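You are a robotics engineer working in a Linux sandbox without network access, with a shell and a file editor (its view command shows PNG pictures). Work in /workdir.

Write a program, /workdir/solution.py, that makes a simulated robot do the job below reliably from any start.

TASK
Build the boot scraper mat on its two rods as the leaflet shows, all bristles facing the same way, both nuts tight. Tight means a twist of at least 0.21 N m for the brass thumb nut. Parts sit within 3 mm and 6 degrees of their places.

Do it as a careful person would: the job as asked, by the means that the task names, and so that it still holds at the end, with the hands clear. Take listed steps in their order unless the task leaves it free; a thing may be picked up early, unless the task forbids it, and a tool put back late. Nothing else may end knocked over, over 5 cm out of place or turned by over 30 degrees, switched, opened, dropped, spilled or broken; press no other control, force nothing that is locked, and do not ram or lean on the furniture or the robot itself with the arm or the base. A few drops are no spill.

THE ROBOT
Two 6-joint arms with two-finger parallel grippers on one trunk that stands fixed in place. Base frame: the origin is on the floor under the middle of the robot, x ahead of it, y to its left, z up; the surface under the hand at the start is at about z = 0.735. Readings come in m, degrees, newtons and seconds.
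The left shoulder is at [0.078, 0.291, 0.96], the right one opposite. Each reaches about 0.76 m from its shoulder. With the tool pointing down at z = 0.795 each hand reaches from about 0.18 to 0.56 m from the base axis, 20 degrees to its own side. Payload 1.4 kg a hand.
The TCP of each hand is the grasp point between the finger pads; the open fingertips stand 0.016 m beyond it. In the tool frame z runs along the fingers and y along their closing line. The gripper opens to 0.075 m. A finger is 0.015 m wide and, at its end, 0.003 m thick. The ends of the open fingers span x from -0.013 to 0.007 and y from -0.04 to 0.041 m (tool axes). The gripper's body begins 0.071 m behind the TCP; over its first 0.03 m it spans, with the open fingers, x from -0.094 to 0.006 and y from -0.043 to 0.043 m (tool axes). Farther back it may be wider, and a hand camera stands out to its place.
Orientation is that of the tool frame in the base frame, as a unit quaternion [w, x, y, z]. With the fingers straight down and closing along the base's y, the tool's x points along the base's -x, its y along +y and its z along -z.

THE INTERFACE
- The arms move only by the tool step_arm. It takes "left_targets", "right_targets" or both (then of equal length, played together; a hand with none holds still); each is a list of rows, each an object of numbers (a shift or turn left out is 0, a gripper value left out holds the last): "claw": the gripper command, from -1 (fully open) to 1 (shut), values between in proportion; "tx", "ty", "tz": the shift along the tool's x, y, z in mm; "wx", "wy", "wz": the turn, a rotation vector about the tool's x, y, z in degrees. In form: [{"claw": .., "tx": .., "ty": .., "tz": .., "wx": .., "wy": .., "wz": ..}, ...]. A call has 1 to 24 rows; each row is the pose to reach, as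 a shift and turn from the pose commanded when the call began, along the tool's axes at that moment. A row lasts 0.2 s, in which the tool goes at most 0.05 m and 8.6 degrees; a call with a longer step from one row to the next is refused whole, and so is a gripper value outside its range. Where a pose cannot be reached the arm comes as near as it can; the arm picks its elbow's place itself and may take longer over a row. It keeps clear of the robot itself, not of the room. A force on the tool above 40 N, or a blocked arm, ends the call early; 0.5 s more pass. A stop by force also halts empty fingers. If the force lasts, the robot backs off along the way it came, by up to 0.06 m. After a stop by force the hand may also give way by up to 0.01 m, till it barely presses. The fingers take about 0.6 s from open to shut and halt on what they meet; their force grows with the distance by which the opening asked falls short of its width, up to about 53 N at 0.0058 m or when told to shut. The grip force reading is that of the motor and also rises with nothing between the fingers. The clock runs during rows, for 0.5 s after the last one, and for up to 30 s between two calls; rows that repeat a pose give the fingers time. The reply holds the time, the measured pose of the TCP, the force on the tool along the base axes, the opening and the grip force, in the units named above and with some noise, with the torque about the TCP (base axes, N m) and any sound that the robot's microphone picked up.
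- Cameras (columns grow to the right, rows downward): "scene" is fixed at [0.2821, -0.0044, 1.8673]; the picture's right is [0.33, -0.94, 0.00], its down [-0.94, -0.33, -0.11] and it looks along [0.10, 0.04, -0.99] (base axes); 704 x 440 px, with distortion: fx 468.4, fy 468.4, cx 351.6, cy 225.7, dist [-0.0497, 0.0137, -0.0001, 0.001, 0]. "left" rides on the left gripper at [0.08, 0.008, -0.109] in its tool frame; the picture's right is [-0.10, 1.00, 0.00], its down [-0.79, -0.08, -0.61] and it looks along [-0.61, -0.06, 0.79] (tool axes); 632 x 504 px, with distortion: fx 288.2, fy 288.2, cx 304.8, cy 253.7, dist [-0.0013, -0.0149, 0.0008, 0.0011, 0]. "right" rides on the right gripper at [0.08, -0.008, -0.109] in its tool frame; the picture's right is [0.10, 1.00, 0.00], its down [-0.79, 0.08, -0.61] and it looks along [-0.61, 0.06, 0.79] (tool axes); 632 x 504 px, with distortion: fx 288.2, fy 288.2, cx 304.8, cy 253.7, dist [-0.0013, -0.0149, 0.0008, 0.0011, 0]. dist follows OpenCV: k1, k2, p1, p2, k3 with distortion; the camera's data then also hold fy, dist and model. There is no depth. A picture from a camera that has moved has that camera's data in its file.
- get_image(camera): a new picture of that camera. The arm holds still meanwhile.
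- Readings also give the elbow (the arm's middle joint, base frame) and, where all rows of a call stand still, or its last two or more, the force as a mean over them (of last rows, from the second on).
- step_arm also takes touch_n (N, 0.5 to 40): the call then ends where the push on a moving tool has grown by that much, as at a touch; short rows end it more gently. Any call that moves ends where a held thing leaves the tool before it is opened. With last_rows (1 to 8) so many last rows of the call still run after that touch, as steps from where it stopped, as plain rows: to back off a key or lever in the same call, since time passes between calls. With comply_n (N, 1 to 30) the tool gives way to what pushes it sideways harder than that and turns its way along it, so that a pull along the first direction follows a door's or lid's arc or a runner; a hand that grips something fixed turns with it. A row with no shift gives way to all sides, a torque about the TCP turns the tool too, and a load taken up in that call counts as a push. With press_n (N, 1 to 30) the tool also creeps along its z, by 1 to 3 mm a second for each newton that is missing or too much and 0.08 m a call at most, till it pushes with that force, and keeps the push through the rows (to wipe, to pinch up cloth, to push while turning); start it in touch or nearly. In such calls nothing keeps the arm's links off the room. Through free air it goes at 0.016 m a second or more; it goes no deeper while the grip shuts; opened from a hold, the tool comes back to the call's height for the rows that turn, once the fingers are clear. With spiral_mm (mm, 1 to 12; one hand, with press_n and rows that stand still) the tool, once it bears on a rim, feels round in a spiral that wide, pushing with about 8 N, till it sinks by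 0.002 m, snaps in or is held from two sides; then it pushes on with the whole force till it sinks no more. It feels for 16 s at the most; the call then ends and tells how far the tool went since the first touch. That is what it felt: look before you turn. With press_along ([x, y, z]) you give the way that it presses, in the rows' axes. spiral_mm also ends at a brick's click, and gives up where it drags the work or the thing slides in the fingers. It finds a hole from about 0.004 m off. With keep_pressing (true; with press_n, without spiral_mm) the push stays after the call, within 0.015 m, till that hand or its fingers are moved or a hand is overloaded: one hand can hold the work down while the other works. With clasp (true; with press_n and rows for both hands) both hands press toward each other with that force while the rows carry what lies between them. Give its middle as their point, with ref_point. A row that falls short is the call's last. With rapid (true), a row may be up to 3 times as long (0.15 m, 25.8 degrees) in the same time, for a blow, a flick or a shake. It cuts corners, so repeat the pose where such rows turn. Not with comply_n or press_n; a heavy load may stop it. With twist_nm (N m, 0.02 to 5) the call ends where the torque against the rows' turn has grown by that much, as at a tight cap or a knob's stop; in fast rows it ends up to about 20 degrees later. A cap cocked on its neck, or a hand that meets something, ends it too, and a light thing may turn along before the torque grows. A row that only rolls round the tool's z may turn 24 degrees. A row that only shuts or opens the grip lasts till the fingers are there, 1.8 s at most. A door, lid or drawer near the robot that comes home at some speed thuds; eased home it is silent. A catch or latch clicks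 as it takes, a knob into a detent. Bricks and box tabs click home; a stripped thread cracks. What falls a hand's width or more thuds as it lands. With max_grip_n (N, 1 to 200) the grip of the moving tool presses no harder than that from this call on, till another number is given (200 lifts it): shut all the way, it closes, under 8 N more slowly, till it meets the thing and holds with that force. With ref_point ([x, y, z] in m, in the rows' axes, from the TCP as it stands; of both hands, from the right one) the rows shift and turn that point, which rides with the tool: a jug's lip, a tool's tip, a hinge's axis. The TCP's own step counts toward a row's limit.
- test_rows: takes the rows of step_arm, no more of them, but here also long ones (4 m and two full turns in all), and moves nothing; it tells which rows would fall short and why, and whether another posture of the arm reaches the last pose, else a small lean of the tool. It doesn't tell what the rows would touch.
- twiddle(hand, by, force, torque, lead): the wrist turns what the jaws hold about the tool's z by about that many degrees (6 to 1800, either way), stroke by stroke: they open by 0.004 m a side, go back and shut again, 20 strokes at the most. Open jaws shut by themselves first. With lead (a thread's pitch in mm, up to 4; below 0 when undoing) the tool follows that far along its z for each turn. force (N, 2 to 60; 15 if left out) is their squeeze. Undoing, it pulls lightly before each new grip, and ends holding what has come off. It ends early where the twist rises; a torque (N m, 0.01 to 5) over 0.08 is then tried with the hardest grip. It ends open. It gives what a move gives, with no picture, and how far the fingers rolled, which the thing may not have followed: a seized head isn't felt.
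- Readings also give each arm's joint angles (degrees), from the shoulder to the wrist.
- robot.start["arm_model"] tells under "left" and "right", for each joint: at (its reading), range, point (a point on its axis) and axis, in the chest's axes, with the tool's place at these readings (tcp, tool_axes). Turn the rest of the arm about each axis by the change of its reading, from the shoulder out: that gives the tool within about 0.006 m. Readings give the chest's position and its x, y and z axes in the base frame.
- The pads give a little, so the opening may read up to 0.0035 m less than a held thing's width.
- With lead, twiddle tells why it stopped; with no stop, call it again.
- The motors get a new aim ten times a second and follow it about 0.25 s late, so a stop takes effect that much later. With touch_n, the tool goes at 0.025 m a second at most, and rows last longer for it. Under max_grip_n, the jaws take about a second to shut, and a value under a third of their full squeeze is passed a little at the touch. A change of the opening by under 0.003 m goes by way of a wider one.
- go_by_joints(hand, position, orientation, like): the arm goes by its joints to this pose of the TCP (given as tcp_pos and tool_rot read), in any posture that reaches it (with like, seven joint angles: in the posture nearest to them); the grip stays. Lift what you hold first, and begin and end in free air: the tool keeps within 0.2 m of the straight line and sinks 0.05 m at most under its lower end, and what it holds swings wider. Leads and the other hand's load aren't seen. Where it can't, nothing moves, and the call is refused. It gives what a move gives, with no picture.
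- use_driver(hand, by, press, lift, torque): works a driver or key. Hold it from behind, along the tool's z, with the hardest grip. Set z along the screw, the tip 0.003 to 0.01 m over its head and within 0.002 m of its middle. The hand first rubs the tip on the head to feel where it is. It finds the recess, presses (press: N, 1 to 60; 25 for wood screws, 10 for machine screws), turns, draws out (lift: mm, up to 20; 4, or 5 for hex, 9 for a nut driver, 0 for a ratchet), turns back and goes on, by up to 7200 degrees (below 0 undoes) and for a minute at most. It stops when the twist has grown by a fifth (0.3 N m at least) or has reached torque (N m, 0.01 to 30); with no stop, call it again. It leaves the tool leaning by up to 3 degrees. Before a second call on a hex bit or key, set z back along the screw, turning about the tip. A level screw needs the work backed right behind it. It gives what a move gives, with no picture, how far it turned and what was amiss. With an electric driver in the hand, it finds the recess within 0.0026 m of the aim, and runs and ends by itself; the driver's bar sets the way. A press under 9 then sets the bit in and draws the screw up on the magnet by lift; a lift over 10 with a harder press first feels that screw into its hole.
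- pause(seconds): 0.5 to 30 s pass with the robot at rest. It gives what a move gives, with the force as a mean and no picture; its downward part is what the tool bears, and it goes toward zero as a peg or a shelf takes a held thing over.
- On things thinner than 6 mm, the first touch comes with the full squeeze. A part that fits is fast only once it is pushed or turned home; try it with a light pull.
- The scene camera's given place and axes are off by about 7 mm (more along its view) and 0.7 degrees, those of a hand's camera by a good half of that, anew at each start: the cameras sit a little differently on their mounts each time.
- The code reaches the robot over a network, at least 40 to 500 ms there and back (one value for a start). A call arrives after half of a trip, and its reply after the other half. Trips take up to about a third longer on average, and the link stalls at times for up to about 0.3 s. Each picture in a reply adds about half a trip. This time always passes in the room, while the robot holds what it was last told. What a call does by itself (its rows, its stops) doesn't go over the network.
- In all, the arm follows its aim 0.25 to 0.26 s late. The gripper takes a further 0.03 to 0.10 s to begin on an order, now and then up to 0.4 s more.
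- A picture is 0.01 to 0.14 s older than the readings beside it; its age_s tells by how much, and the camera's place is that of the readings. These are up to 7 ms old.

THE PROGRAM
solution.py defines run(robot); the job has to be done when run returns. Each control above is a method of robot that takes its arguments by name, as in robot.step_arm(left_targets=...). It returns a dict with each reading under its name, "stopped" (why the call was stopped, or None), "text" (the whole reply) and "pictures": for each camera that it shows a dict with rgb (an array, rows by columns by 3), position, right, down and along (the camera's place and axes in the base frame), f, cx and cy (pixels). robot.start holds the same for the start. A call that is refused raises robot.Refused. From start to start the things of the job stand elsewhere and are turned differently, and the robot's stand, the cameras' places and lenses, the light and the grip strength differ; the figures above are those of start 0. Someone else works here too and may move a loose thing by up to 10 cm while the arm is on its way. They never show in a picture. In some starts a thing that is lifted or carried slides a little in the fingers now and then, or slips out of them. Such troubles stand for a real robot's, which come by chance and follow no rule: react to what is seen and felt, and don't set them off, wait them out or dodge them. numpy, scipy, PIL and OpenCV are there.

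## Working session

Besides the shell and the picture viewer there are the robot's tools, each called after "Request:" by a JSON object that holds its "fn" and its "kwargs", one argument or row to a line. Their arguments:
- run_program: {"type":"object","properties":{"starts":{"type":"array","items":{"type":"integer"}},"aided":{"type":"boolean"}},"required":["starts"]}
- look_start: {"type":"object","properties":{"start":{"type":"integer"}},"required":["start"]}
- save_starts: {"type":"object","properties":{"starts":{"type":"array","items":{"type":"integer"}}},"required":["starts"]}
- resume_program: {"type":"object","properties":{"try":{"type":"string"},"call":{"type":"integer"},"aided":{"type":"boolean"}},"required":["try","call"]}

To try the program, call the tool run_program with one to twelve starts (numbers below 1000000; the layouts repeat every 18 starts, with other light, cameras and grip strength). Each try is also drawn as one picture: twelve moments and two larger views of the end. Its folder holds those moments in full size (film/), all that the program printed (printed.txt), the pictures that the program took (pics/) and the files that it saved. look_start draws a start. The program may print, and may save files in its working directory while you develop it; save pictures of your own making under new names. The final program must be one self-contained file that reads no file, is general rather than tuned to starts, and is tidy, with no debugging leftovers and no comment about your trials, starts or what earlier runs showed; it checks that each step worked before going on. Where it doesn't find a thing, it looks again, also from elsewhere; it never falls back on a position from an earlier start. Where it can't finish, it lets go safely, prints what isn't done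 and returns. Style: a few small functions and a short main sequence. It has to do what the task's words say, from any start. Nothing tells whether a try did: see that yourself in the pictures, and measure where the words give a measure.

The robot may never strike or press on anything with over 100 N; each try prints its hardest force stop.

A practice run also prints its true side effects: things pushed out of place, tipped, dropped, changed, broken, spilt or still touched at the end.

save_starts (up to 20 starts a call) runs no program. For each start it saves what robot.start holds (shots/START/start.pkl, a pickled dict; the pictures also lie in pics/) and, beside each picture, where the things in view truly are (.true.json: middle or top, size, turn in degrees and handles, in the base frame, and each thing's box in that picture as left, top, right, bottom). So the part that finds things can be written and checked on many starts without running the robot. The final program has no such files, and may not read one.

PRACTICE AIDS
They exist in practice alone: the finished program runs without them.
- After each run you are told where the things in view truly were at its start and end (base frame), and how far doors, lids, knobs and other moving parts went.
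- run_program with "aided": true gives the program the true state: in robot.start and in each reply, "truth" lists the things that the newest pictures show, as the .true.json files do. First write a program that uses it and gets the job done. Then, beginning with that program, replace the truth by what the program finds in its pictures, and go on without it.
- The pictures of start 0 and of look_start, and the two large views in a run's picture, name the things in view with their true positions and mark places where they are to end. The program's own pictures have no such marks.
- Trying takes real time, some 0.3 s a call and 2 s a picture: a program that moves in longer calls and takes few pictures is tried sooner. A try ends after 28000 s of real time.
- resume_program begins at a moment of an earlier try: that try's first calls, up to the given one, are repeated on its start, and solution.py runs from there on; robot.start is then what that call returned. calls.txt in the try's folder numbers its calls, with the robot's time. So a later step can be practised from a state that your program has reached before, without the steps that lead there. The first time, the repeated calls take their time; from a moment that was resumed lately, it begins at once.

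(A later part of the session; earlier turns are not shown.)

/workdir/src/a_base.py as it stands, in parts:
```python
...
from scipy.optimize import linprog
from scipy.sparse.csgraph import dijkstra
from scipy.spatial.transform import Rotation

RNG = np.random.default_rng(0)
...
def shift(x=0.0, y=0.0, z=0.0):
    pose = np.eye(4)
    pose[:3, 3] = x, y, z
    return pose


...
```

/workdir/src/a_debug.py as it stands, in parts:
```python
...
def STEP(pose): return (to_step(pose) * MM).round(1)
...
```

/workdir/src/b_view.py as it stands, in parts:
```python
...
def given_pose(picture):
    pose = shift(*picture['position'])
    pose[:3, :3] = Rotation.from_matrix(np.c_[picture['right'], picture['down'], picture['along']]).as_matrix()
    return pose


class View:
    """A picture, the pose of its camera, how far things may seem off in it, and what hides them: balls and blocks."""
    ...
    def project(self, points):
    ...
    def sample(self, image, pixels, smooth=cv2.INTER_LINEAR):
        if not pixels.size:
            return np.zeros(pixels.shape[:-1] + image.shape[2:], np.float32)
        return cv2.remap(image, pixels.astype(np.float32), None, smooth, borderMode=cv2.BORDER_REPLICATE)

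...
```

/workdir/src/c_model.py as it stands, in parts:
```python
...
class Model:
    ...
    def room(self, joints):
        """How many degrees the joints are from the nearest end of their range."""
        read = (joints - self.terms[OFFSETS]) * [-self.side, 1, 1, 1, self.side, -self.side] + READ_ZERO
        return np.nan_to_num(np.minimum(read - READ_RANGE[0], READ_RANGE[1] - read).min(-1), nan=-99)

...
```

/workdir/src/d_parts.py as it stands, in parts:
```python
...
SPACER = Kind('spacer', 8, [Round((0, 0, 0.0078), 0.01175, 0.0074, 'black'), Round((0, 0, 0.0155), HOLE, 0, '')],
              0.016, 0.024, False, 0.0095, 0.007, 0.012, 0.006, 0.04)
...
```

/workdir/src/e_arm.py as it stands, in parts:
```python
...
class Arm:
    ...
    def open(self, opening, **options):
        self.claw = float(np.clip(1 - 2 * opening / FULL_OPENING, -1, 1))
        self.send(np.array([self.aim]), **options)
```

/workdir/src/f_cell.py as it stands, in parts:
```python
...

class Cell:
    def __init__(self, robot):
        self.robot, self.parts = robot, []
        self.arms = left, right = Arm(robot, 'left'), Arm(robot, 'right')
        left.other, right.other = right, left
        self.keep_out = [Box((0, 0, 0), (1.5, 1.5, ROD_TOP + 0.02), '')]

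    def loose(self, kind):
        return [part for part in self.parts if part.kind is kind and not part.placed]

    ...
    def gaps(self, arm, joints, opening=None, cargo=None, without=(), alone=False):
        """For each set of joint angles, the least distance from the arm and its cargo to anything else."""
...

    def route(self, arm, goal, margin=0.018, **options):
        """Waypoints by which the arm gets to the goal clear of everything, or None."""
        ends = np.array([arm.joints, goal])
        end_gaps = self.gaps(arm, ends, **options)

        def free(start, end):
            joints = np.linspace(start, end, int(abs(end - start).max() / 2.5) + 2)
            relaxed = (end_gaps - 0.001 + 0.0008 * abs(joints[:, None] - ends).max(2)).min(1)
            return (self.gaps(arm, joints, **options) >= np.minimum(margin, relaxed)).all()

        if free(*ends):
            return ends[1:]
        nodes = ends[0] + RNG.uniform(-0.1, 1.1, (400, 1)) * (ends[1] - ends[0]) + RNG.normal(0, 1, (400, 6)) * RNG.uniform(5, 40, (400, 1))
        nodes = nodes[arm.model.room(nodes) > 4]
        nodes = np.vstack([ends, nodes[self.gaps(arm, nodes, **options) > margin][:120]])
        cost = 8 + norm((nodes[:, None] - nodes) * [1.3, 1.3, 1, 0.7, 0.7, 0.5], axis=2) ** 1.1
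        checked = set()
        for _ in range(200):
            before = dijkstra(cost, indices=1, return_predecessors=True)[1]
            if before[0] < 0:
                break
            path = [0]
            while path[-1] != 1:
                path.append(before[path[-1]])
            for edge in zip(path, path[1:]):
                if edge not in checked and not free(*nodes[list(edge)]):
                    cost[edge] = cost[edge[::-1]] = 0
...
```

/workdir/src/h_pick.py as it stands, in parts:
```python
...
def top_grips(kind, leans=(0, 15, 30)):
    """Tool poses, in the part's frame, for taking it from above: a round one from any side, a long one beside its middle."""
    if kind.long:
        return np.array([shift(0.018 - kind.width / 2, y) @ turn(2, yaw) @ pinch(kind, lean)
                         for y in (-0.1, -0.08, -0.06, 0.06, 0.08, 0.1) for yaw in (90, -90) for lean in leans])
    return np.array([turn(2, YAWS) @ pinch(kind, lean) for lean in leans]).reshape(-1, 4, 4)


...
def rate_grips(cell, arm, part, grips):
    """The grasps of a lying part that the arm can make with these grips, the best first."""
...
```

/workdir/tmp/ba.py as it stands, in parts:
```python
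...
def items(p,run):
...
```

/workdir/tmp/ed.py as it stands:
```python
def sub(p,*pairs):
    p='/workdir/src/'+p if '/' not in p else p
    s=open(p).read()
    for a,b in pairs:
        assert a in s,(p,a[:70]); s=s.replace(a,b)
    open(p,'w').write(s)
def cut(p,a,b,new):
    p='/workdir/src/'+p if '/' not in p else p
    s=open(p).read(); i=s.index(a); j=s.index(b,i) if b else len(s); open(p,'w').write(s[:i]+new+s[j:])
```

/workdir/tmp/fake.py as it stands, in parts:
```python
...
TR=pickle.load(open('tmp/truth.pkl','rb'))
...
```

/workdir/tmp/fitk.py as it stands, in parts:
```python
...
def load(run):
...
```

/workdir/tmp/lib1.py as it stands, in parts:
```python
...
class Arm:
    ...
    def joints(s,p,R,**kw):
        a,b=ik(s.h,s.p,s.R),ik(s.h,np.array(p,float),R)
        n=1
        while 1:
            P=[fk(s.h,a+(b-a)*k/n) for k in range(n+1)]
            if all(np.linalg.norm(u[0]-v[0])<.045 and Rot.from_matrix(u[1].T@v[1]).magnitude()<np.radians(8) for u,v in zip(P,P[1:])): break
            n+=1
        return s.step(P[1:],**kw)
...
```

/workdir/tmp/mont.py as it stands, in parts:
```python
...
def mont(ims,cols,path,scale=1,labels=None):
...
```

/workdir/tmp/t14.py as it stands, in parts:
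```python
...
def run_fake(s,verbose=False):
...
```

```bash
cd /workdir; cat tmp/t14.py tmp/fake.py tmp/dev.py tmp/ed.py tmp/sh.py tmp/x5.py; ls tmp runs shots
```

```text
# whole job on a kinematic stand-in
from fake import *
import dev, traceback
NUTS=pickle.load(open('tmp/nuts.pkl','rb'))
STATE['loud']=False
def run_fake(s,verbose=False):
    cell=fake_cell(s); cell.keep_out=[]; robot=cell.robot
    cell.parts+=[Part(NUT,resting(NUT,shift(*p))) for p in NUTS[s]]
    for a in cell.arms: a.view=View(robot.start['pictures'][a.name],np.eye(4),np.full(3,140.))
    def snap(self,arm): return arm.view.but(pose=arm.tool@arm.model.mount,balls=np.vstack([*arm.balls(),*arm.other.balls()]))
    Cell.snap=snap; Cell.look=snap
    dev.seeming_pose=lambda c,a,p:p.pose
    dev.measure_held=lambda *a:None
    def close(arm,part,width,force=200):
        robot.held[arm.name]=width; arm.open(0); arm.load,arm.hold,arm.width=part,inv(arm.tool)@part.pose,arm.opening; return True
    dev.close_on=close
    def found(cell,arm,part,seat): watch(cell,arm,part,seat); return True
    dev.find_on_rods=found; dev.twist=lambda a,s:1
    log=[]
    def dbg(*a):
        if verbose: print(*a)
        if a[0]=='pick': log.append('%s%s%.0f'%(a[1][0].upper(),a[2][:2],a[3]))
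        if a[0]=='put down': log.append('PUT')
        if a[0]=='lowered': log.append('d%.0f'%(a[1]*1e3))
        if a[0]=='meeting': log.append('n%d'%a[5])
        if a[0]=='strokes': log.append('s%d'%(10*len(a[1])-10))
    dev.DEBUG=dbg
    for a in cell.arms: a.follow(a.joints+[0,-10,0,0,0,0])
    for kind,seat in seats():
        for k in range(3):
            try: mount(cell,kind,seat); break
            except Failed as e:
                log.append('<<%s>>'%e)
                if verbose: traceback.print_exc()
        else: break
        log.append('|')
    print(s,np.round(TR[s][:2],2),'t%.0f n%d'%(robot.t,robot.n),' '.join(log).replace(' |','|'),flush=True)
    return cell
if __name__=='__main__':
    for s in map(int,sys.argv[1:]): run_fake(s,len(sys.argv)==2)
from dev import *
TR=pickle.load(open('tmp/truth.pkl','rb'))
class Fake:
    """kinematic stand-in: the arm is where it is told"""
    def __init__(s,start):
        s.start=pickle.load(open(f'shots/{start}/start.pkl','rb')); s.pose={h:read_pose(s.start,h) for h in('left','right')}; s.w={'left':.075,'right':.075}; s.t=0; s.n=0; s.held={'left':0,'right':0}
    def reply(s):
        r={'stopped':None,'text':'','t':s.t}
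        for h,T in s.pose.items(): r.update({h+'_tcp_pos':T[:3,3],h+'_tool_rot':np.roll(Rotation.from_matrix(T[:3,:3]).as_quat(),1),h+'_grip_width':s.w[h],h+'_contact_force':[0,0,0]})
        return r
    def step_arm(s,**k):
        for h in s.pose:
            rows=k.get(h+'_targets')
            if rows:
                assert len(rows)<=24
                P=to_pose([[0]*6]+[[r[x]/(1e3 if x[0]=='t' else 1) for x in ROW_KEYS] for r in rows]); d=to_step(inv(P[:-1])@P[1:])
                assert norm(d[:,:3],axis=1).max()<.05 and norm(d[:,3:],axis=1).max()<8.6,d
                s.pose[h]=s.pose[h]@P[-1]; s.w[h]=max(.0375*(1-rows[-1]['claw']),s.held[h]); s.t+=.2*len(rows)+.6; s.n+=1
        return s.reply()
def fake_cell(start):
    robot=Fake(start); cell=Cell(robot); x0,y0,ts=TR[start]
    for a in cell.arms: a.model.fixture=shift(x0,y0,.747)
    K={'bar':BAR,'slat':SLAT,'spacer':SPACER,'washer':WASHER}
    for t in ts:
        k=K[t['name'].split()[-1]]; T=shift(t['centre'][0]-x0,t['centre'][1]-y0)@turn(2,t['yaw']+90)@shift(.005*(k is BAR))
        cell.parts.append(Part(k,resting(k,T)))
    return cell
import sys,pickle,time,glob; sys.path.insert(0,'/workdir/tmp')
from mont import mont,pic
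for _f in sorted(glob.glob('/workdir/src/[a-y]*.py')): exec(compile(open(_f).read(),_f,'exec'))
np.set_printoptions(suppress=True,linewidth=180,precision=4)
def draw(view,items,scale=1,crop=None,flip=False):
    im=cv2.resize(view.picture['rgb'],None,fx=scale,fy=scale,interpolation=cv2.INTER_CUBIC)
    for shape,pose in items:
        e,_=view.edges(shape,pose)
        for u,v in (view.project(place(pose,e.points))+.5)*scale-.5: cv2.circle(im,(int(round(u*16)),int(round(v*16))),10 if scale<3 else 16,(0,255,0),-1,cv2.LINE_AA,4)
    if crop is not None:
        u,v=(view.project(np.array(crop[0]))*scale).astype(int); r=int(crop[1]*scale); u=int(np.clip(u,0,im.shape[1])); v=int(np.clip(v,0,im.shape[0])); im=np.pad(im,((r,r),(r,r),(0,0)))[v:v+2*r,u:u+2*r]
    return im[::-1,::-1] if flip else im
def loadviews(f,spread=None):
    d=pickle.load(open(f,'rb')); V=[]
    for x in d[0]:
        v=View(*x[:5]); V.append(v)
        if len(x)>5: v.spread=x[5]
        elif spread is not None: v.spread=spread
    return (V,)+tuple(d[1:])
def sends(r):
    f=open(f'runs/{r}/sends.pkl','rb'); out=[]
    while True:
        try: out.append(pickle.load(f))
        except EOFError: return out

def sub(p,*pairs):
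    p='/workdir/src/'+p if '/' not in p else p
    s=open(p).read()
    for a,b in pairs:
        assert a in s,(p,a[:70]); s=s.replace(a,b)
    open(p,'w').write(s)
def cut(p,a,b,new):
    p='/workdir/src/'+p if '/' not in p else p
    s=open(p).read(); i=s.index(a); j=s.index(b,i) if b else len(s); open(p,'w').write(s[:i]+new+s[j:])
import sys,cv2,glob; sys.path.insert(0,'/workdir/tmp')
from mont import *
cols,scale=int(sys.argv[1]),float(sys.argv[2]); F=sys.argv[3:]
mont([cv2.imread(f)[:,:,::-1] for f in F],cols,'/workdir/tmp/a.png',scale,[f.split('/')[-1] for f in F])


def truth(cell, arm, tag):
    r = cell.robot.get_image(camera=arm.name)
    t = [x for x in r.get('truth', []) if 'nut' in x['name']]
    t = max(t, key=lambda x: (x.get('centre') or x.get('middle'))[2]) if t else None
    DEBUG(tag, t)
    if t: print(tag, np.round(1e3 * (np.array(t.get('centre') or t.get('middle')) - [0.4765, -0.13, 0.747 + 0.0075 + 0.216]), 1), t.get('yaw'), arm.opening, arm.reply[arm.name + '_contact_force'], arm.reply[arm.name + '_moment'])


def run(robot):
    cell = RESTORE(COUNTED(robot), '/workdir/runs/010_start0/state65.pkl')
    arm, seat = cell.arms[1], shift(0, -ROD_Y, 0.204)
    part = arm.load
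    cell.park(arm.other)
    goal = upright(part, over_rod(seat))
    hold = arm.hold
    truth(cell, arm, 'start')
    dip(arm, goal, 0.02)
    truth(cell, arm, 'dipped')
    first, last = 90, -30
    def arc(a, b, z): return arm.model.solve(over_rod(seat, z) @ turn(2, np.linspace(a, b, 13)) @ inv(hold))
    for k in range(7):
        z = -0.003 - 0.0004 * k
        arm.follow(arc(first, last, z - 0.017))
        truth(cell, arm, 'turned')
        arm.settle(arc(last, last, z)[:1])
        arm.load = None
        arm.open(0.05)
        truth(cell, arm, 'open')
        arm.settle(arc(last, first, z))
        arm.open(0, max_grip_n=200)
        truth(cell, arm, 'closed')
    arm.follow(arc(first, first, 0.01)[:1], metres=0.003)
    truth(cell, arm, 'pulled')
runs:
002_start0
003_start0
003_start3
004_start0
004_start3
005_start0
006_start0
006_start17
006_start5
006_start7
007_start0
007_start17
008_start0
008_start17
008_start4
009_start21
009_start4
010_start0
010_start17
010_start4
011_start0

shots:
0
1
10
11
12
13
14
15
16
17
2
3
4
5
6
7
8
9

tmp:
a.png
b.png
ba.pkl
ba.py
ba2.py
col.py
dev.py
e1.py
e2.py
ed.py
f2.py
f3.py
fake.py
fitk.py
fr.py
g1.py
g2.py
g3.py
g4.py
g5.py
g6.py
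g7.py
g8.py
g9.py
geo.py
kin.py
l011.png
l015.png
l019.png
lib0.py
lib1.py
m0.png
m1.png
m2.png
mk.sh
mont.py
mounts.pkl
pnp.py
pnp2.py
reach.py
sh.py
t1.py
t10.py
t11.py
t12.py
t13.py
t14.py
t2.py
t3.py
t4.py
t5.py
t6.py
t7.py
t8.py
t9.py
truth.pkl
views.pkl
x1.py
x2.py
x3.py
x4.py
x5.py
```

```bash
cd /workdir; ls shots/0 shots/0/pics; cat > tmp/n1.py <<'E'
from fake import *
ims=[]
for s in range(18):
    st=pickle.load(open(f'shots/{s}/start.pkl','rb')); p=st['pictures']['scene']; x0,y0,ts=TR[s]
    v=View(p,shift(-x0,-y0,-.747)@given_pose(p))
    G=np.stack(np.meshgrid(np.arange(.24,-.3,-.002),np.arange(.6,-.6,-.002),0.01,indexing='ij'),-1)[:,:,0]
    im=v.sample(p['rgb'],v.project(G)); ims.append(im)
mont(ims,3,'tmp/a.png',1.0,[str(i) for i in range(18)])
E
python3 tmp/n1.py
```

```text
shots/0:
pics
start.pkl

shots/0/pics:
000_left.json
000_left.png
000_left.true.json
000_right.json
000_right.png
000_right.true.json
000_scene.json
000_scene.png
000_scene.true.json
```

View /workdir/tmp/a.png

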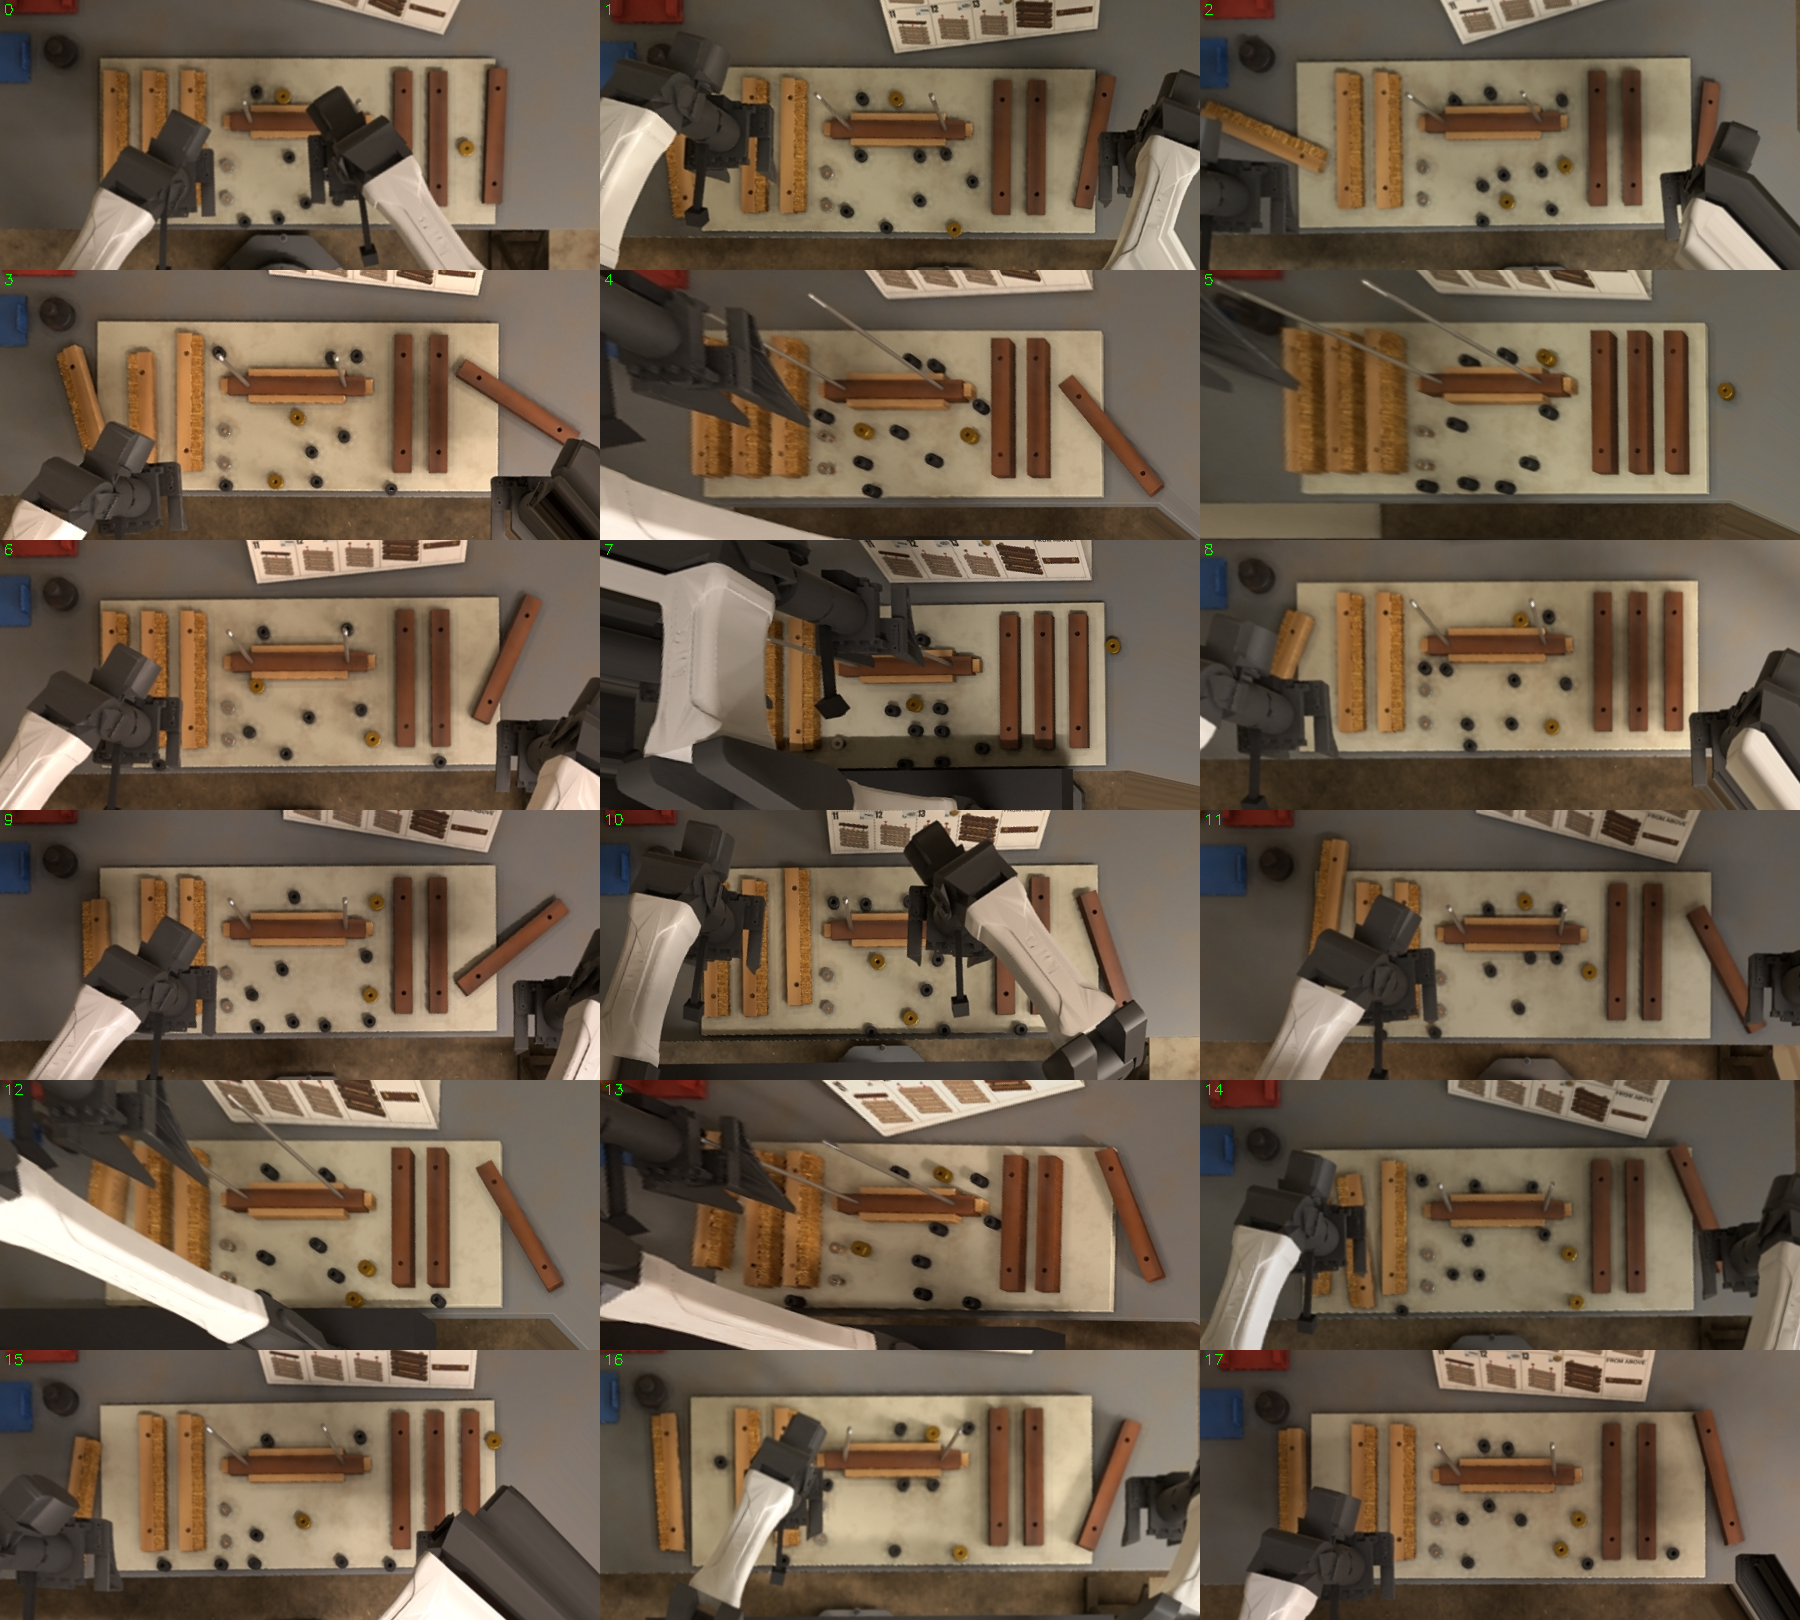

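```bash
cd /workdir; cat > tmp/n2.py <<'E'
import pickle
D={0:[(283,96),(466,147),(298,121)],1:[(896,99),(954,229),(899,128)],2:[(1564,164),(1507,201),(1492,122)],3:[(297,416),(275,481),(297,385)],4:[(864,431),(969,436),(897,389)],
5:[(1547,357),(1726,391),(1498,385)],6:[(257,686),(372,738),(300,662)],7:[(914,704),(1113,646),(905,664)],8:[(1520,619),(1551,726),(1497,645)],9:[(376,902),(370,994),(298,929)],
10:[(877,961),(909,1017),(899,930)],11:[(1524,901),(1588,971),(1511,934)],12:[(367,1268),(354,1299),(298,1200)],13:[(942,1174),(861,1249),(910,1205)],14:[(1569,1253),(1576,1302),(1497,1210)],
15:[(494,1441),(303,1520),(295,1465)],16:[(932,1433),(959,1553),(892,1460)],17:[(1578,1518),(1560,1548),(1507,1475)]}
N={s:[(-.002*(p[1]-v[2][1]),-.002*(p[0]-v[2][0])) for p in v[:2]] for s,v in D.items()}
pickle.dump(N,open('tmp/nuts.pkl','wb')); print(N)
E
python3 tmp/n2.py; time python3 tmp/t14.py 0 2>&1 | grep -v "   settle\|^offset\|^dipped" | cut -c1-200 | head -120
```

```text
{0: [(0.05, 0.03), (-0.052000000000000005, -0.336)], 1: [(0.058, 0.006), (-0.202, -0.11)], 2: [(-0.084, -0.14400000000000002), (-0.158, -0.03)], 3: [(-0.062, -0.0), (-0.192, 0.044)], 4: [(-0.084, 0.066), (-0.094, -0.14400000000000002)], 5: [(0.056, -0.098), (-0.012, -0.456)], 6: [(-0.048, 0.08600000000000001), (-0.152, -0.14400000000000002)], 7: [(-0.08, -0.018000000000000002), (0.036000000000000004, -0.41600000000000004)], 8: [(0.052000000000000005, -0.046), (-0.162, -0.108)], 9: [(0.054, -0.156), (-0.13, -0.14400000000000002)], 10: [(-0.062, 0.044), (-0.17400000000000002, -0.02)], 11: [(0.066, -0.026000000000000002), (-0.074, -0.154)], 12: [(-0.136, -0.138), (-0.198, -0.112)], 13: [(0.062, -0.064), (-0.088, 0.098)], 14: [(-0.08600000000000001, -0.14400000000000002), (-0.184, -0.158)], 15: [(0.048,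 -0.398), (-0.11, -0.016)], 16: [(0.054, -0.08), (-0.186, -0.134)], 17: [(-0.08600000000000001, -0.14200000000000002), (-0.146, -0.106)]}
pick left spacer 3.9 [  59.5   83.     0.    -0.    -0.  -133. ] tool z [ 0.22 -0.14 -0.97] 0.041999999999999996
at grasp [-4.1 -2.8 -5.2  0.4 -0.6  0.5] dz 6.1
put down [-127.1   53.5    0.     0.     0.   160.6] [ 2.2 -4.  -7.5 -0.6 -0.4  0.5]
pick left bristle bar 7.8 [-35.5 368.    0.    0.    0.   90. ] tool z [ 0.26 -0.   -0.97] 0.064
at grasp [-4.2  2.8 -4.1 -0.5 -0.5 -0.5] dz 5.1
meeting left [ -5.  -59.8  25.3 118.2 119.4 -15.7] 0 [ -8.6   2.8  11.  -61.5  80.2 -80.2] 30 [-147.9  203.6   81.3   -7.3   28.6   83.3]
at side [-0.4  1.6  2.  -0.3  0.2  0.2]
watch left 120 230 2.23 [0.08 0.23 0.11] [-15.  27. -26.  56. -52.  93.]
lowered 0.098 [-0.8  1.  96.2  0.1 -0.1 -0.2]
watch right 120 112 2.52 [-0.16  0.06  0.11] [ 40.  24.  30.  -6. -23.  73.]
pick left spacer 7.8 [ -71.5   17.     0.    -0.    -0.  -142. ] tool z [ 0.53  0.41 -0.74] 0.041999999999999996
at grasp [-3.5 -3.5 -4.8  0.6 -0.4 -0.5] dz 5.9
watch right 120 88 1.58 [-0.15 -0.    0.02] [ 44.  11.  21.  12. -32.  86.]
lowered 0.075 [-2.3  0.3 68.9 -0.2  0.5 -0.1]
watch left 120 58 2.11 [ 0.06 -0.01  0.17] [-41.  56. -38.  71.  -2. 100.]
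pick right spacer 7.8 [-107.5  -61.     0.     0.     0.    35. ] tool z [ 0.28  0.61 -0.74] 0.041999999999999996
at grasp [-6.  -0.5 -0.3 -0.2 -0.7 -0.7] dz 4.2
watch left 120 22 1.39 [-0.09  0.12  0.02] [-28.  34.  -5.   7. -24. -55.]
lowered 0.082 [-2.2 -0.2 76.9  0.3  0.5  0. ]
watch right 120 62 1.87 [-0.04 -0.02  0.16] [ 35.  52. -27.  56. -18. -33.]
pick left nut 7.9 [50. 30.  0.  0.  0.  0.] tool z [ 0.5   0.   -0.87] 0.0475
at grasp [-4.7 -2.5 -4.7  0.  -0.7 -0.3] dz 6.4
put down [-106.1  -15.5    0.    -0.    -0.  -121.8] [-3.5 -2.7 -8.5 -0.6  0.5  0.5]
pick right slat 7.8 [ -34.5 -280.     0.     0.     0.    90. ] tool z [ 0.26 -0.   -0.97] 0.05399999999999999
at grasp [-4.5  2.5 -4.1 -0.5 -0.6 -0.5] dz 5.1
meeting right [  0.  -60.2  25.3 118.2 119.4 -15.8] 180 [-8.8 -1.9  9.  64.3 76.6 76.6] 22 [ -32.8 -194.4  105.9   24.    17.1  -63.1]
at side [ 0.3 -2.   2.1  0.2 -0.3  0.2]
watch right 120 97 2.18 [-0.12 -0.15  0.19] [  5.  23. -28.  69.  37.  39.]
  File "/workdir/tmp/t14.py", line 31, in run_fake
    try: mount(cell,kind,seat); break
         ~~~~~^^^^^^^^^^^^^^^^
  File "/workdir/src/m_main.py", line 67, in mount
    thread(cell, arm, seat, yaw)
    ~~~~~~^^^^^^^^^^^^^^^^^^^^^^
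  File "/workdir/src/i_thread.py", line 139, in thread
    raise Failed(f'the {part.kind.name} does not go onto its rod')
dev.Failed: the slat does not go onto its rod

watch right 120 0 1.98 [-0.12 -0.15  0.19] [  5.  23. -29.  68.  37.  39.]
  File "/workdir/tmp/t14.py", line 31, in run_fake
    try: mount(cell,kind,seat); break
         ~~~~~^^^^^^^^^^^^^^^^
  File "/workdir/src/m_main.py", line 67, in mount
    thread(cell, arm, seat, yaw)
    ~~~~~~^^^^^^^^^^^^^^^^^^^^^^
  File "/workdir/src/i_thread.py", line 139, in thread
    raise Failed(f'the {part.kind.name} does not go onto its rod')
dev.Failed: the slat does not go onto its rod
 [1.6 4.5 2.4] [ 0.23 -0.48  0.55  0.41  0.45  0.31]
watch right 120 0 1.98 [-0.12 -0.15  0.19] [  5.  23. -29.  68.  37.  39.]
  File "/workdir/tmp/t14.py", line 31, in run_fake
    try: mount(cell,kind,seat); break
         ~~~~~^^^^^^^^^^^^^^^^
  File "/workdir/src/m_main.py", line 67, in mount
    thread(cell, arm, seat, yaw)
    ~~~~~~^^^^^^^^^^^^^^^^^^^^^^
  File "/workdir/src/i_thread.py", line 139, in thread
    raise Failed(f'the {part.kind.name} does not go onto its rod')
dev.Failed: the slat does not go onto its rod

0 [ 0.48 -0.04] t1015 n1024 Lsp4 PUT Lbr8 n30 d98| Lsp8 d75| Rsp8 d82| Lnu8 PUT Rsl8 n22 <<the slat does not go onto its rod>> <<the slat does not go onto its rod>> <<the slat does not go onto its rod
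real	0m52.202s
user	1m13.848s
sys	0m2.752s
```

```bash
cd /workdir; sed -i 's/^STATE\[.loud.\]=False/STATE["loud"]=False; dev.FRICTION[:]=0/' tmp/t14.py; export OMP_NUM_THREADS=1 OPENBLAS_NUM_THREADS=1; (time python3 tmp/t14.py 0 1 2 > tmp/o1.txt 2>&1 &  python3 tmp/t14.py 5 7 12 > tmp/o2.txt 2>&1; wait); cat tmp/o1.txt tmp/o2.txt
```

```text
0 [ 0.48 -0.04] t908 n380 Lsp4 PUT Lbr8 n29 d113| Lsp8 d82| Rsp8 d82| Lnu8 PUT Rsl8 n32 d14| Lsp8 d46| Rsp8 d46| Lbr8 n25 d36| Lsp8 d7| Rsp8 d7| Rsl8 n13 d0| Lsp8 d7| Rsp8 d7| Lbr8 n26 d12| Rsl2 n3 d16| Lwa8 d4| Rwa8 d4| Lnu8 s120| Rnu8 s120|
1 [0.48 0.02] t367 n162 Lsp3 PUT Lbr8 n26 d68| Lsp8 d97| Rsp8 d82| Lsp8 PUT Lnu8 PUT Rsl8 n23 d43| Rsp8 d46| Rsp8 d46| Lbr8 n22 <<no free way for the right arm>> n23 <<no free way for the right arm>> n29 <<no free way for the right arm>>
2 [ 0.53 -0.04] t552 n229 Lbr8 n34 d60| Rsp8 d82| Rsp8 d82| Rsp8 PUT Rsl8 n25 <<no free way for the left arm>> n27 d7| Rsp8 d46| Rsp8 d46| Lbr8 n37 d14| Rsp8 d7| Rsp8 d7| Rsl8 n30 d0| Rsp8 d7| <<no spacer can be taken>> <<no spacer can be taken>> <<no spacer can be taken>>
5 [ 0.48 -0.18] t949 n400 Rsp5 PUT Rbr8 n3 d38| Rsp8 d89| Rsp8 d82| Rsp5 PUT Rnu8 PUT Rsl8 n14 d7| Lsp8 d46| Rsp8 d46| Rbr4 n1 d0| Lsp8 d7| Rsp8 d7| Rsl8 n15 d0| Rsp8 d7| Rsp8 d7| Rbr8 n2 d0| Rsl8 n4 d16| Rwa8 d4| Rwa8 d4| Rnu8 s120| Rnu8 s120|
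7 [ 0.38 -0.08] t298 n127 Rbr8 n3 d180| Rsp8 d89| Rsp8 d82| Rsl8 n10 d130| Lsp8 d46| Rsp8 d46| Lbr8 n11 <<no free way for the right arm>> n14 <<no free way for the right arm>> n7 <<no free way for the right arm>>
12 [ 0.43 -0.14] t908 n388 Rbr8 n19 d165| Rsp8 d97| Rsp8 d82| Rsp8 PUT Rsl8 n6 <<no free way for the left arm>> n8 d130| Lsp8 d46| Rsp8 d46| Rbr3 n7 d94| Lsp8 d7| Rsp8 d7| Rsl8 n2 d59| Lsp8 d7| Rsp6 d7| Lbr8 PUT Rbr8 n24 d24| Rsl8 n5 d16| Lwa8 d4| Rwa8 d4| Rnu8 s120| Rnu8 s120|
real	5m20.160s
user	4m58.519s
sys	0m15.423s
```

```bash
cd /workdir; cat > tmp/t15.py <<'E'
from t14 import *
import t14
orig=Cell.travel
def travel(self,arm,goal,settle=False,**o):
    try: orig(self,arm,goal,settle,**o)
    except Failed:
        print('FAIL',arm.name,'from',arm.joints.round(),'to',goal.round(),'gaps',self.gaps(arm,np.array([arm.joints,goal]),**o),self.gaps(arm,np.array([arm.joints,goal]),alone=True,**o),'other',arm.other.joints.round(), 'room',arm.model.room(goal))
        print([self.route(arm,goal,**o) is not None for _ in range(4)])
        pickle.dump((arm.name,arm.joints,goal,arm.other.joints),open('tmp/fail.pkl','wb'))
        raise
Cell.travel=travel
for s in map(int,sys.argv[1:]): run_fake(s)
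E
export OMP_NUM_THREADS=1 OPENBLAS_NUM_THREADS=1; (python3 tmp/t15.py 1 > tmp/o1.txt 2>&1 &  python3 tmp/t15.py 7 > tmp/o2.txt 2>&1; wait); cat tmp/o1.txt tmp/o2.txt
```

```text
FAIL right from [  8.  41. -24.  60.  24.  67.] to [ 72.  46.  14. -47. -56.  82.] gaps [0.0233 0.0187] [0.0233 0.02  ] other [  8.  20.  13.  62.  -5. -93.] room 31.948568304307543
[False, False, False, False]
FAIL left from [-33.  21. -26.  59.   7.  18.] to [-74.  22.  43. -54.  35.  97.] gaps [0.0536 0.0261] [0.0546 0.0418] other [ 25.  14.  -2.  56.  21. -26.] room 20.820888854405737
[False, False, False, False]
1 [0.48 0.02] t912 n390 Lsp3 PUT Lbr8 n25 d68| Lsp8 d97| Rsp8 d82| Lsp8 PUT Lnu8 PUT Rsl8 n22 d43| Rsp8 d46| Rsp8 d46| Lbr8 n19 d7| Rsp8 d7| Rsp8 d7| Rsl8 n22 d13| Lsp8 d7| Rsp8 d7| Lbr8 n8 <<no free way for the right arm>> n10 d36| Rsl8 n27 <<no free way for the left arm>> n22 d16| Lwa8 d4| Rwa8 d4| Lnu8 s120| Rnu8 s120|
7 [ 0.38 -0.08] t341 n151 Lbr8 n8 d180| Rsp8 d89| Rsp8 d82| Rsl8 n5 d130| Lsp8 d46| Rsp8 d46| Lbr8 n11 d108| Lsp8 d7| <<no spacer can be taken>> <<no spacer can be taken>> <<no spacer can be taken>>
```

```bash
cd /workdir; cat > tmp/e.py <<'E'
exec(open('tmp/ed.py').read())
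cut('f_cell.py','    def route(self','    def travel','''    def route(self, arm, goal, margin=0.018, **options):
        """Waypoints by which the arm gets to the goal clear of everything, or None."""
        ends = np.array([arm.joints, goal])
        end_gaps = self.gaps(arm, ends, **options)

        def advance(start, end):
            joints = np.linspace(start, end, int(abs(end - start).max() / 2.5) + 2)
            relaxed = (end_gaps - 0.001 + 0.0008 * abs(joints[:, None] - ends).max(2)).min(1)
            blocked = (self.gaps(arm, joints, **options) < np.minimum(margin, relaxed))[1:]
            return joints[max(blocked.argmax() - 1, 0)] if blocked.any() else end

        def somewhere():
            nodes = ends[0] + np.clip(RNG.uniform(-0.3, 1.3, (50, 1)), 0, 1) * (ends[1] - ends[0]) + RNG.normal(0, RNG.uniform(5, 40), (50, 6))
            return nodes[(arm.model.room(nodes) > 4).argmax()]

        path = connect(*ends, advance, somewhere) if arm.model.room(goal) > 0 and end_gaps[1] > 0 else None
        return None if path is None else shortened(path, advance)[1:]

''')
sub('f_cell.py',('class Cell:','''def connect(start, goal, advance, somewhere):
    """A free path, found by growing two trees toward random places and toward each other; or None."""
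    def grow(tree, target):
        path = min(tree, key=lambda path: norm(path[-1] - target))
        tree.append(path + [advance(path[-1], target)])
        return tree[-1]

    trees = [[start]], [[goal]]
    for k in range(400):
        one = grow(trees[k % 2], somewhere()) if k else [start]
        two = grow(trees[1 - k % 2], one[-1])
        if (one[-1] == two[-1]).all():
            return (one + two[-2::-1])[::-1 if k % 2 else 1]
    return None


def shortened(path, advance):
    """The path with its corners cut where that is free."""
    for _ in range(40 * (len(path) > 2)):
        first, last = np.sort(RNG.choice(len(path) - 1, 2, replace=len(path) < 3))
        start, end = (path[k] + np.clip(RNG.uniform(-0.5, 1.5), 0, 1) * (path[k + 1] - path[k]) for k in (first, last))
        if first < last and (advance(start, end) == end).all():
            path = path[:first + 1] + [start, end] + path[last + 1:]
            path = [point for point, before in zip(path, [np.inf] + path) if norm(point - before) > 1e-6]
    return np.array(path)


class Cell:'''))
sub('a_base.py',('from scipy.sparse.csgraph import dijkstra\n',''))
E
python3 tmp/e.py; cat > tmp/t15.py <<'E'
from t14 import *
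import t14
orig=Cell.route
R=[]
def route(self,arm,goal,**o):
    t=time.time(); p=orig(self,arm,goal,**o)
    if p is None or len(p)>1: R.append((round(time.time()-t,1),None if p is None else (len(p),round(norm(np.diff(np.vstack([arm.joints,p]),axis=0),axis=1).sum()/norm(goal-arm.joints),1))))
    return p
Cell.route=route
for s in map(int,sys.argv[1:]):
    R.clear(); cell=run_fake(s); print(R)
    left=[p for p in cell.parts if not p.placed]
    if left:
        print([(p.kind.name,STEP(p.pose)[:2]) for p in left])
        for p in cell.loose(SPACER):
            for lean in (0,15,30,36,42,50): print(lean,[(a.name,[round(g.merit*1e3,1) for g in rate_grips(cell,a,p,top_grips(SPACER,[lean]))][:3]) for a in cell.arms])
E
export OMP_NUM_THREADS=1 OPENBLAS_NUM_THREADS=1; (python3 tmp/t15.py 2 1 > tmp/o1.txt 2>&1 &  python3 tmp/t15.py 7 12 > tmp/o2.txt 2>&1; wait); cat tmp/o1.txt tmp/o2.txt
```

```text
2 [ 0.53 -0.04] t538 n225 Lbr8 n39 d60| Rsp8 d82| Rsp8 d82| Rsp8 PUT Rsl8 n29 d7| Rsp8 d46| Rsp8 d46| Lbr8 n39 d14| Rsp8 d7| Rsp8 d7| Rsl8 n30 d0| Rsp8 d7| <<no spacer can be taken>> <<no spacer can be taken>> <<no spacer can be taken>>
[(0.3, (5, 1.0)), (0.7, (7, 1.5)), (0.2, (8, 1.0)), (0.3, (5, 1.0)), (0.3, (6, 1.0)), (0.2, (6, 1.0)), (0.6, (3, 1.0)), (0.2, (4, 1.0)), (0.3, (6, 1.2)), (0.4, (3, 1.2)), (0.3, (5, 1.1)), (0.5, (5, 1.2)), (0.2, (5, 1.0)), (0.6, (6, 1.1)), (0.5, (2, 1.1)), (0.3, (7, 1.0)), (0.3, (4, 1.0)), (0.2, (4, 1.2)), (0.4, (5, 1.6)), (0.2, (5, 1.0)), (0.3, (7, 1.4)), (0.4, (4, 1.1)), (0.2, (5, 1.0)), (0.4, (5, 1.1)), (4.9, None), (0.4, (4, 1.1)), (0.4, (7, 1.1)), (0.3, (5, 1.0)), (0.3, (6, 1.0)), (0.2, (8, 1.1)), (0.4, (5, 1.1)), (0.8, (7, 1.1)), (0.4, (7, 1.1)), (2.0, (7, 1.9)), (0.3, (6, 1.2)), (1.5, (3, 1.0)), (0.6, (4, 1.5)), (0.3, (2, 1.0)), (0.3, (5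, 1.0)), (0.2, (8, 1.0))]
[('spacer', array([44.5, 77. ])), ('bristle bar', array([-35.5, 291. ])), ('slat', array([ -57.5, -426. ])), ('washer', array([-155.5,  142. ])), ('washer', array([-90.5, 142. ])), ('nut', array([ -84., -144.])), ('nut', array([-158.,  -30.]))]
0 [('left', []), ('right', [])]
15 [('left', []), ('right', [])]
30 [('left', []), ('right', [])]
36 [('left', []), ('right', [])]
42 [('left', []), ('right', [])]
50 [('left', []), ('right', [])]
1 [0.48 0.02] t958 n401 Lsp3 PUT Lbr8 n23 <<no free way for the right arm>> n21 d68| Lsp8 d97| Rsp8 d82| Lsp8 PUT Lnu8 PUT Rsl8 n27 d43| Rsp8 d46| Rsp8 d46| Lbr8 n25 d7| Rsp8 d7| Rsp8 d7| Rsl8 n18 d13| Lsp8 d7| Rsp8 d7| Lbr8 n12 d36| Rsl8 n29 d16| Lwa8 d4| Rwa8 d4| Lnu8 s120| Rnu8 s120|
[(0.4, (7, 1.0)), (0.5, (7, 1.2)), (6.7, None), (0.4, (4, 1.0)), (0.4, (5, 1.1)), (2.4, (5, 1.1)), (0.3, (6, 1.0)), (0.2, (5, 1.1)), (0.2, (8, 1.0)), (0.4, (4, 1.3)), (0.4, (3, 1.0)), (0.5, (5, 1.1)), (0.3, (6, 1.1)), (0.3, (3, 1.0)), (0.4, (4, 1.0)), (0.4, (6, 1.0)), (0.3, (7, 1.1)), (0.3, (6, 1.0)), (0.3, (4, 1.0)), (5.8, None), (0.3, (5, 1.0)), (0.3, (7, 1.1)), (0.3, (4, 1.0)), (0.3, (4, 1.0)), (0.3, (3, 1.0)), (0.2, (4, 1.0)), (0.4, (4, 1.2)), (2.1, (7, 1.1)), (5.4, None), (0.3, (5, 1.2)), (2.5, (8, 1.2)), (0.3, (4, 1.0)), (0.3, (4, 1.0)), (0.2, (4, 1.2)), (0.4, (4, 1.2)), (0.7, (7, 1.4)), (2.9, (12, 3.2)), (0.2, (4, 1.1)), (0.8, (6, 1.2)), (0.3, (6, 1.0)), (0.2, (5, 1.0)), (0.3, (7, 1.0)), (0.3, (6, 1.1)), (0.3, (4, 1.1)), (0.4, (4, 1.0)), (0.2, (4, 1.0)), (0.3, (5, 1.0)), (0.9, (7, 1.1)), (0.3, (5, 1.0)), (0.4, (5, 1.0)), (0.3, (8, 1.0)), (2.4, (6, 1.1)), (0.3, (5, 1.0)), (0.5, (5, 1.0)), (2.9, (8, 3.0)), (1.2, (9, 1.1)), (0.4, (8, 1.4)), (0.2, (5, 1.2)), (0.5, (4, 1.0)), (0.3, (6, 1.0)), (0.3, (4, 1.0)), (0.3, (7, 1.0)), (0.3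, (3, 1.0)), (0.3, (3, 1.0)), (0.6, (2, 2.0)), (0.4, (2, 1.0)), (0.2, (3, 1.1)), (0.2, (5, 1.0)), (0.2, (2, 1.0))]
7 [ 0.38 -0.08] t408 n167 Lbr8 n8 d180| Rsp8 d89| Rsp8 d82| Rsl8 n6 d130| Lsp8 d46| Rsp8 d46| Rbr8 n5 d108| Lsp8 d7| <<no spacer can be taken>> <<no spacer can be taken>> <<no spacer can be taken>>
[(0.2, (7, 1.3)), (0.5, (4, 1.0)), (0.3, (8, 1.7)), (0.3, (5, 1.0)), (1.7, (11, 1.5)), (0.5, (5, 1.0)), (0.2, (5, 1.1)), (0.3, (4, 1.0)), (1.1, (4, 1.1)), (0.4, (6, 1.4)), (0.5, (5, 1.0)), (0.3, (4, 1.0)), (0.2, (3, 1.0)), (0.3, (3, 1.0)), (0.7, (11, 1.7)), (0.2, (6, 1.3)), (0.6, (3, 1.0)), (0.4, (7, 1.0)), (6.1, None), (4.3, (6, 1.2)), (0.3, (6, 1.0)), (0.2, (6, 1.0)), (0.4, (5, 1.0)), (0.3, (4, 1.1)), (0.3, (7, 1.0)), (0.2, (5, 1.0)), (0.3, (5, 1.0)), (0.2, (5, 1.1)), (0.4, (6, 1.0)), (0.8, (8, 1.1)), (0.6, (6, 1.1)), (0.3, (10, 1.1)), (0.4, (4, 1.0)), (0.3, (2, 1.0)), (0.4, (4, 1.0)), (0.8, (9, 1.2)), (0.3, (7, 1.0)), (0.7, (5, 1.5)), (0.4, (2, 1.0)), (0.3, (4, 1.0))]
[('spacer', array([-195.5,  -69. ])), ('slat', array([ -35.5, -210. ])), ('spacer', array([-168.5, -151. ])), ('spacer', array([-199.5,    7. ])), ('bristle bar', array([-65.6, 408.4])), ('slat', array([ -35.5, -350. ])), ('washer', array([-154.5,  142. ])), ('washer', array([-89.5, 142. ])), ('nut', array([-80., -18.])), ('nut', array([  36., -416.]))]
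0 [('left', []), ('right', [])]
15 [('left', []), ('right', [])]
30 [('left', []), ('right', [])]
36 [('left', []), ('right', [])]
42 [('left', []), ('right', [])]
50 [('left', []), ('right', [])]
0 [('left', []), ('right', [])]
15 [('left', []), ('right', [])]
30 [('left', []), ('right', [])]
36 [('left', []), ('right', [])]
42 [('left', []), ('right', [])]
50 [('left', [-0.7]), ('right', [])]
0 [('left', []), ('right', [])]
15 [('left', []), ('right', [])]
30 [('left', []), ('right', [])]
36 [('left', []), ('right', [])]
42 [('left', []), ('right', [])]
50 [('left', []), ('right', [])]
12 [ 0.43 -0.14] t1000 n410 Rbr8 n2 <<no free way for the left arm>> n1 <<no free way for the left arm>> n19 d165| Rsp8 d97| Rsp8 d82| Rsp8 PUT Rsl8 n4 d130| Lsp8 d46| Rsp8 d46| Lbr8 PUT Rbr8 n8 d94| Lsp8 d7| Rsp8 d7| Rsl8 n6 d59| Lsp8 d7| Rsp8 d7| Lbr8 PUT Rbr8 n26 d24| Rsl8 n5 d16| Lwa8 d4| Rwa8 d4| Rnu8 s120| Rnu8 s120|
[(0.2, (5, 1.2)), (2.2, (8, 1.4)), (0.3, (5, 1.1)), (1.0, (5, 1.1)), (0.4, (7, 1.0)), (1.2, (4, 1.1)), (0.4, (2, 1.0)), (0.6, (4, 1.1)), (0.3, (8, 1.1)), (0.4, (5, 2.9)), (0.8, (7, 1.7)), (0.3, (3, 1.0)), (0.3, (4, 1.2)), (0.6, (4, 1.1)), (0.3, (3, 1.1)), (0.3, (7, 1.1)), (0.6, (7, 3.2)), (0.3, (8, 1.0)), (4.3, (6, 1.8)), (0.5, (6, 1.2)), (0.3, (2, 1.3)), (0.2, (5, 1.2)), (0.3, (5, 1.0)), (0.8, (4, 1.1)), (0.3, (3, 1.0)), (0.2, (7, 1.0)), (0.3, (5, 1.3)), (0.2, (5, 1.0)), (0.3, (5, 1.2)), (0.5, (4, 1.0)), (0.5, (4, 1.0)), (0.5, (6, 1.1)), (0.4, (6, 1.0)), (0.3, (3, 1.0)), (0.3, (6, 1.4)), (0.5, (4, 1.1)), (0.3, (3, 1.0)), (0.4, (5, 1.1)), (0.3, (4, 1.0)), (0.3, (6, 1.0)), (0.3, (2, 1.0)), (0.3, (5, 1.0)), (0.3, (6, 1.7)), (0.4, (4, 1.0)), (0.5, (8, 1.5)), (0.3, (10, 1.0)), (0.3, (7, 1.0)), (0.3, (4, 1.0)), (0.2, (5, 1.0)), (0.2, (6, 1.0)), (0.2, (5, 1.0)), (0.4, (4, 1.0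)), (0.4, (6, 1.0)), (0.4, (7, 1.4)), (0.4, (6, 1.0)), (2.0, (8, 1.2)), (5.4, None), (0.4, (6, 1.0)), (0.3, (3, 1.1)), (0.4, (4, 1.3)), (0.5, (6, 1.0)), (0.4, (5, 1.0)), (0.5, (6, 1.0)), (0.4, (10, 1.7)), (0.2, (5, 1.1)), (0.4, (4, 1.0)), (0.3, (4, 1.3)), (0.2, (3, 1.0)), (0.2, (6, 1.1)), (0.3, (5, 1.1)), (0.3, (4, 1.2)), (0.4, (6, 1.0)), (0.5, (5, 1.0)), (0.2, (4, 1.1)), (1.4, (3, 1.2)), (1.4, (7, 1.3))]
```

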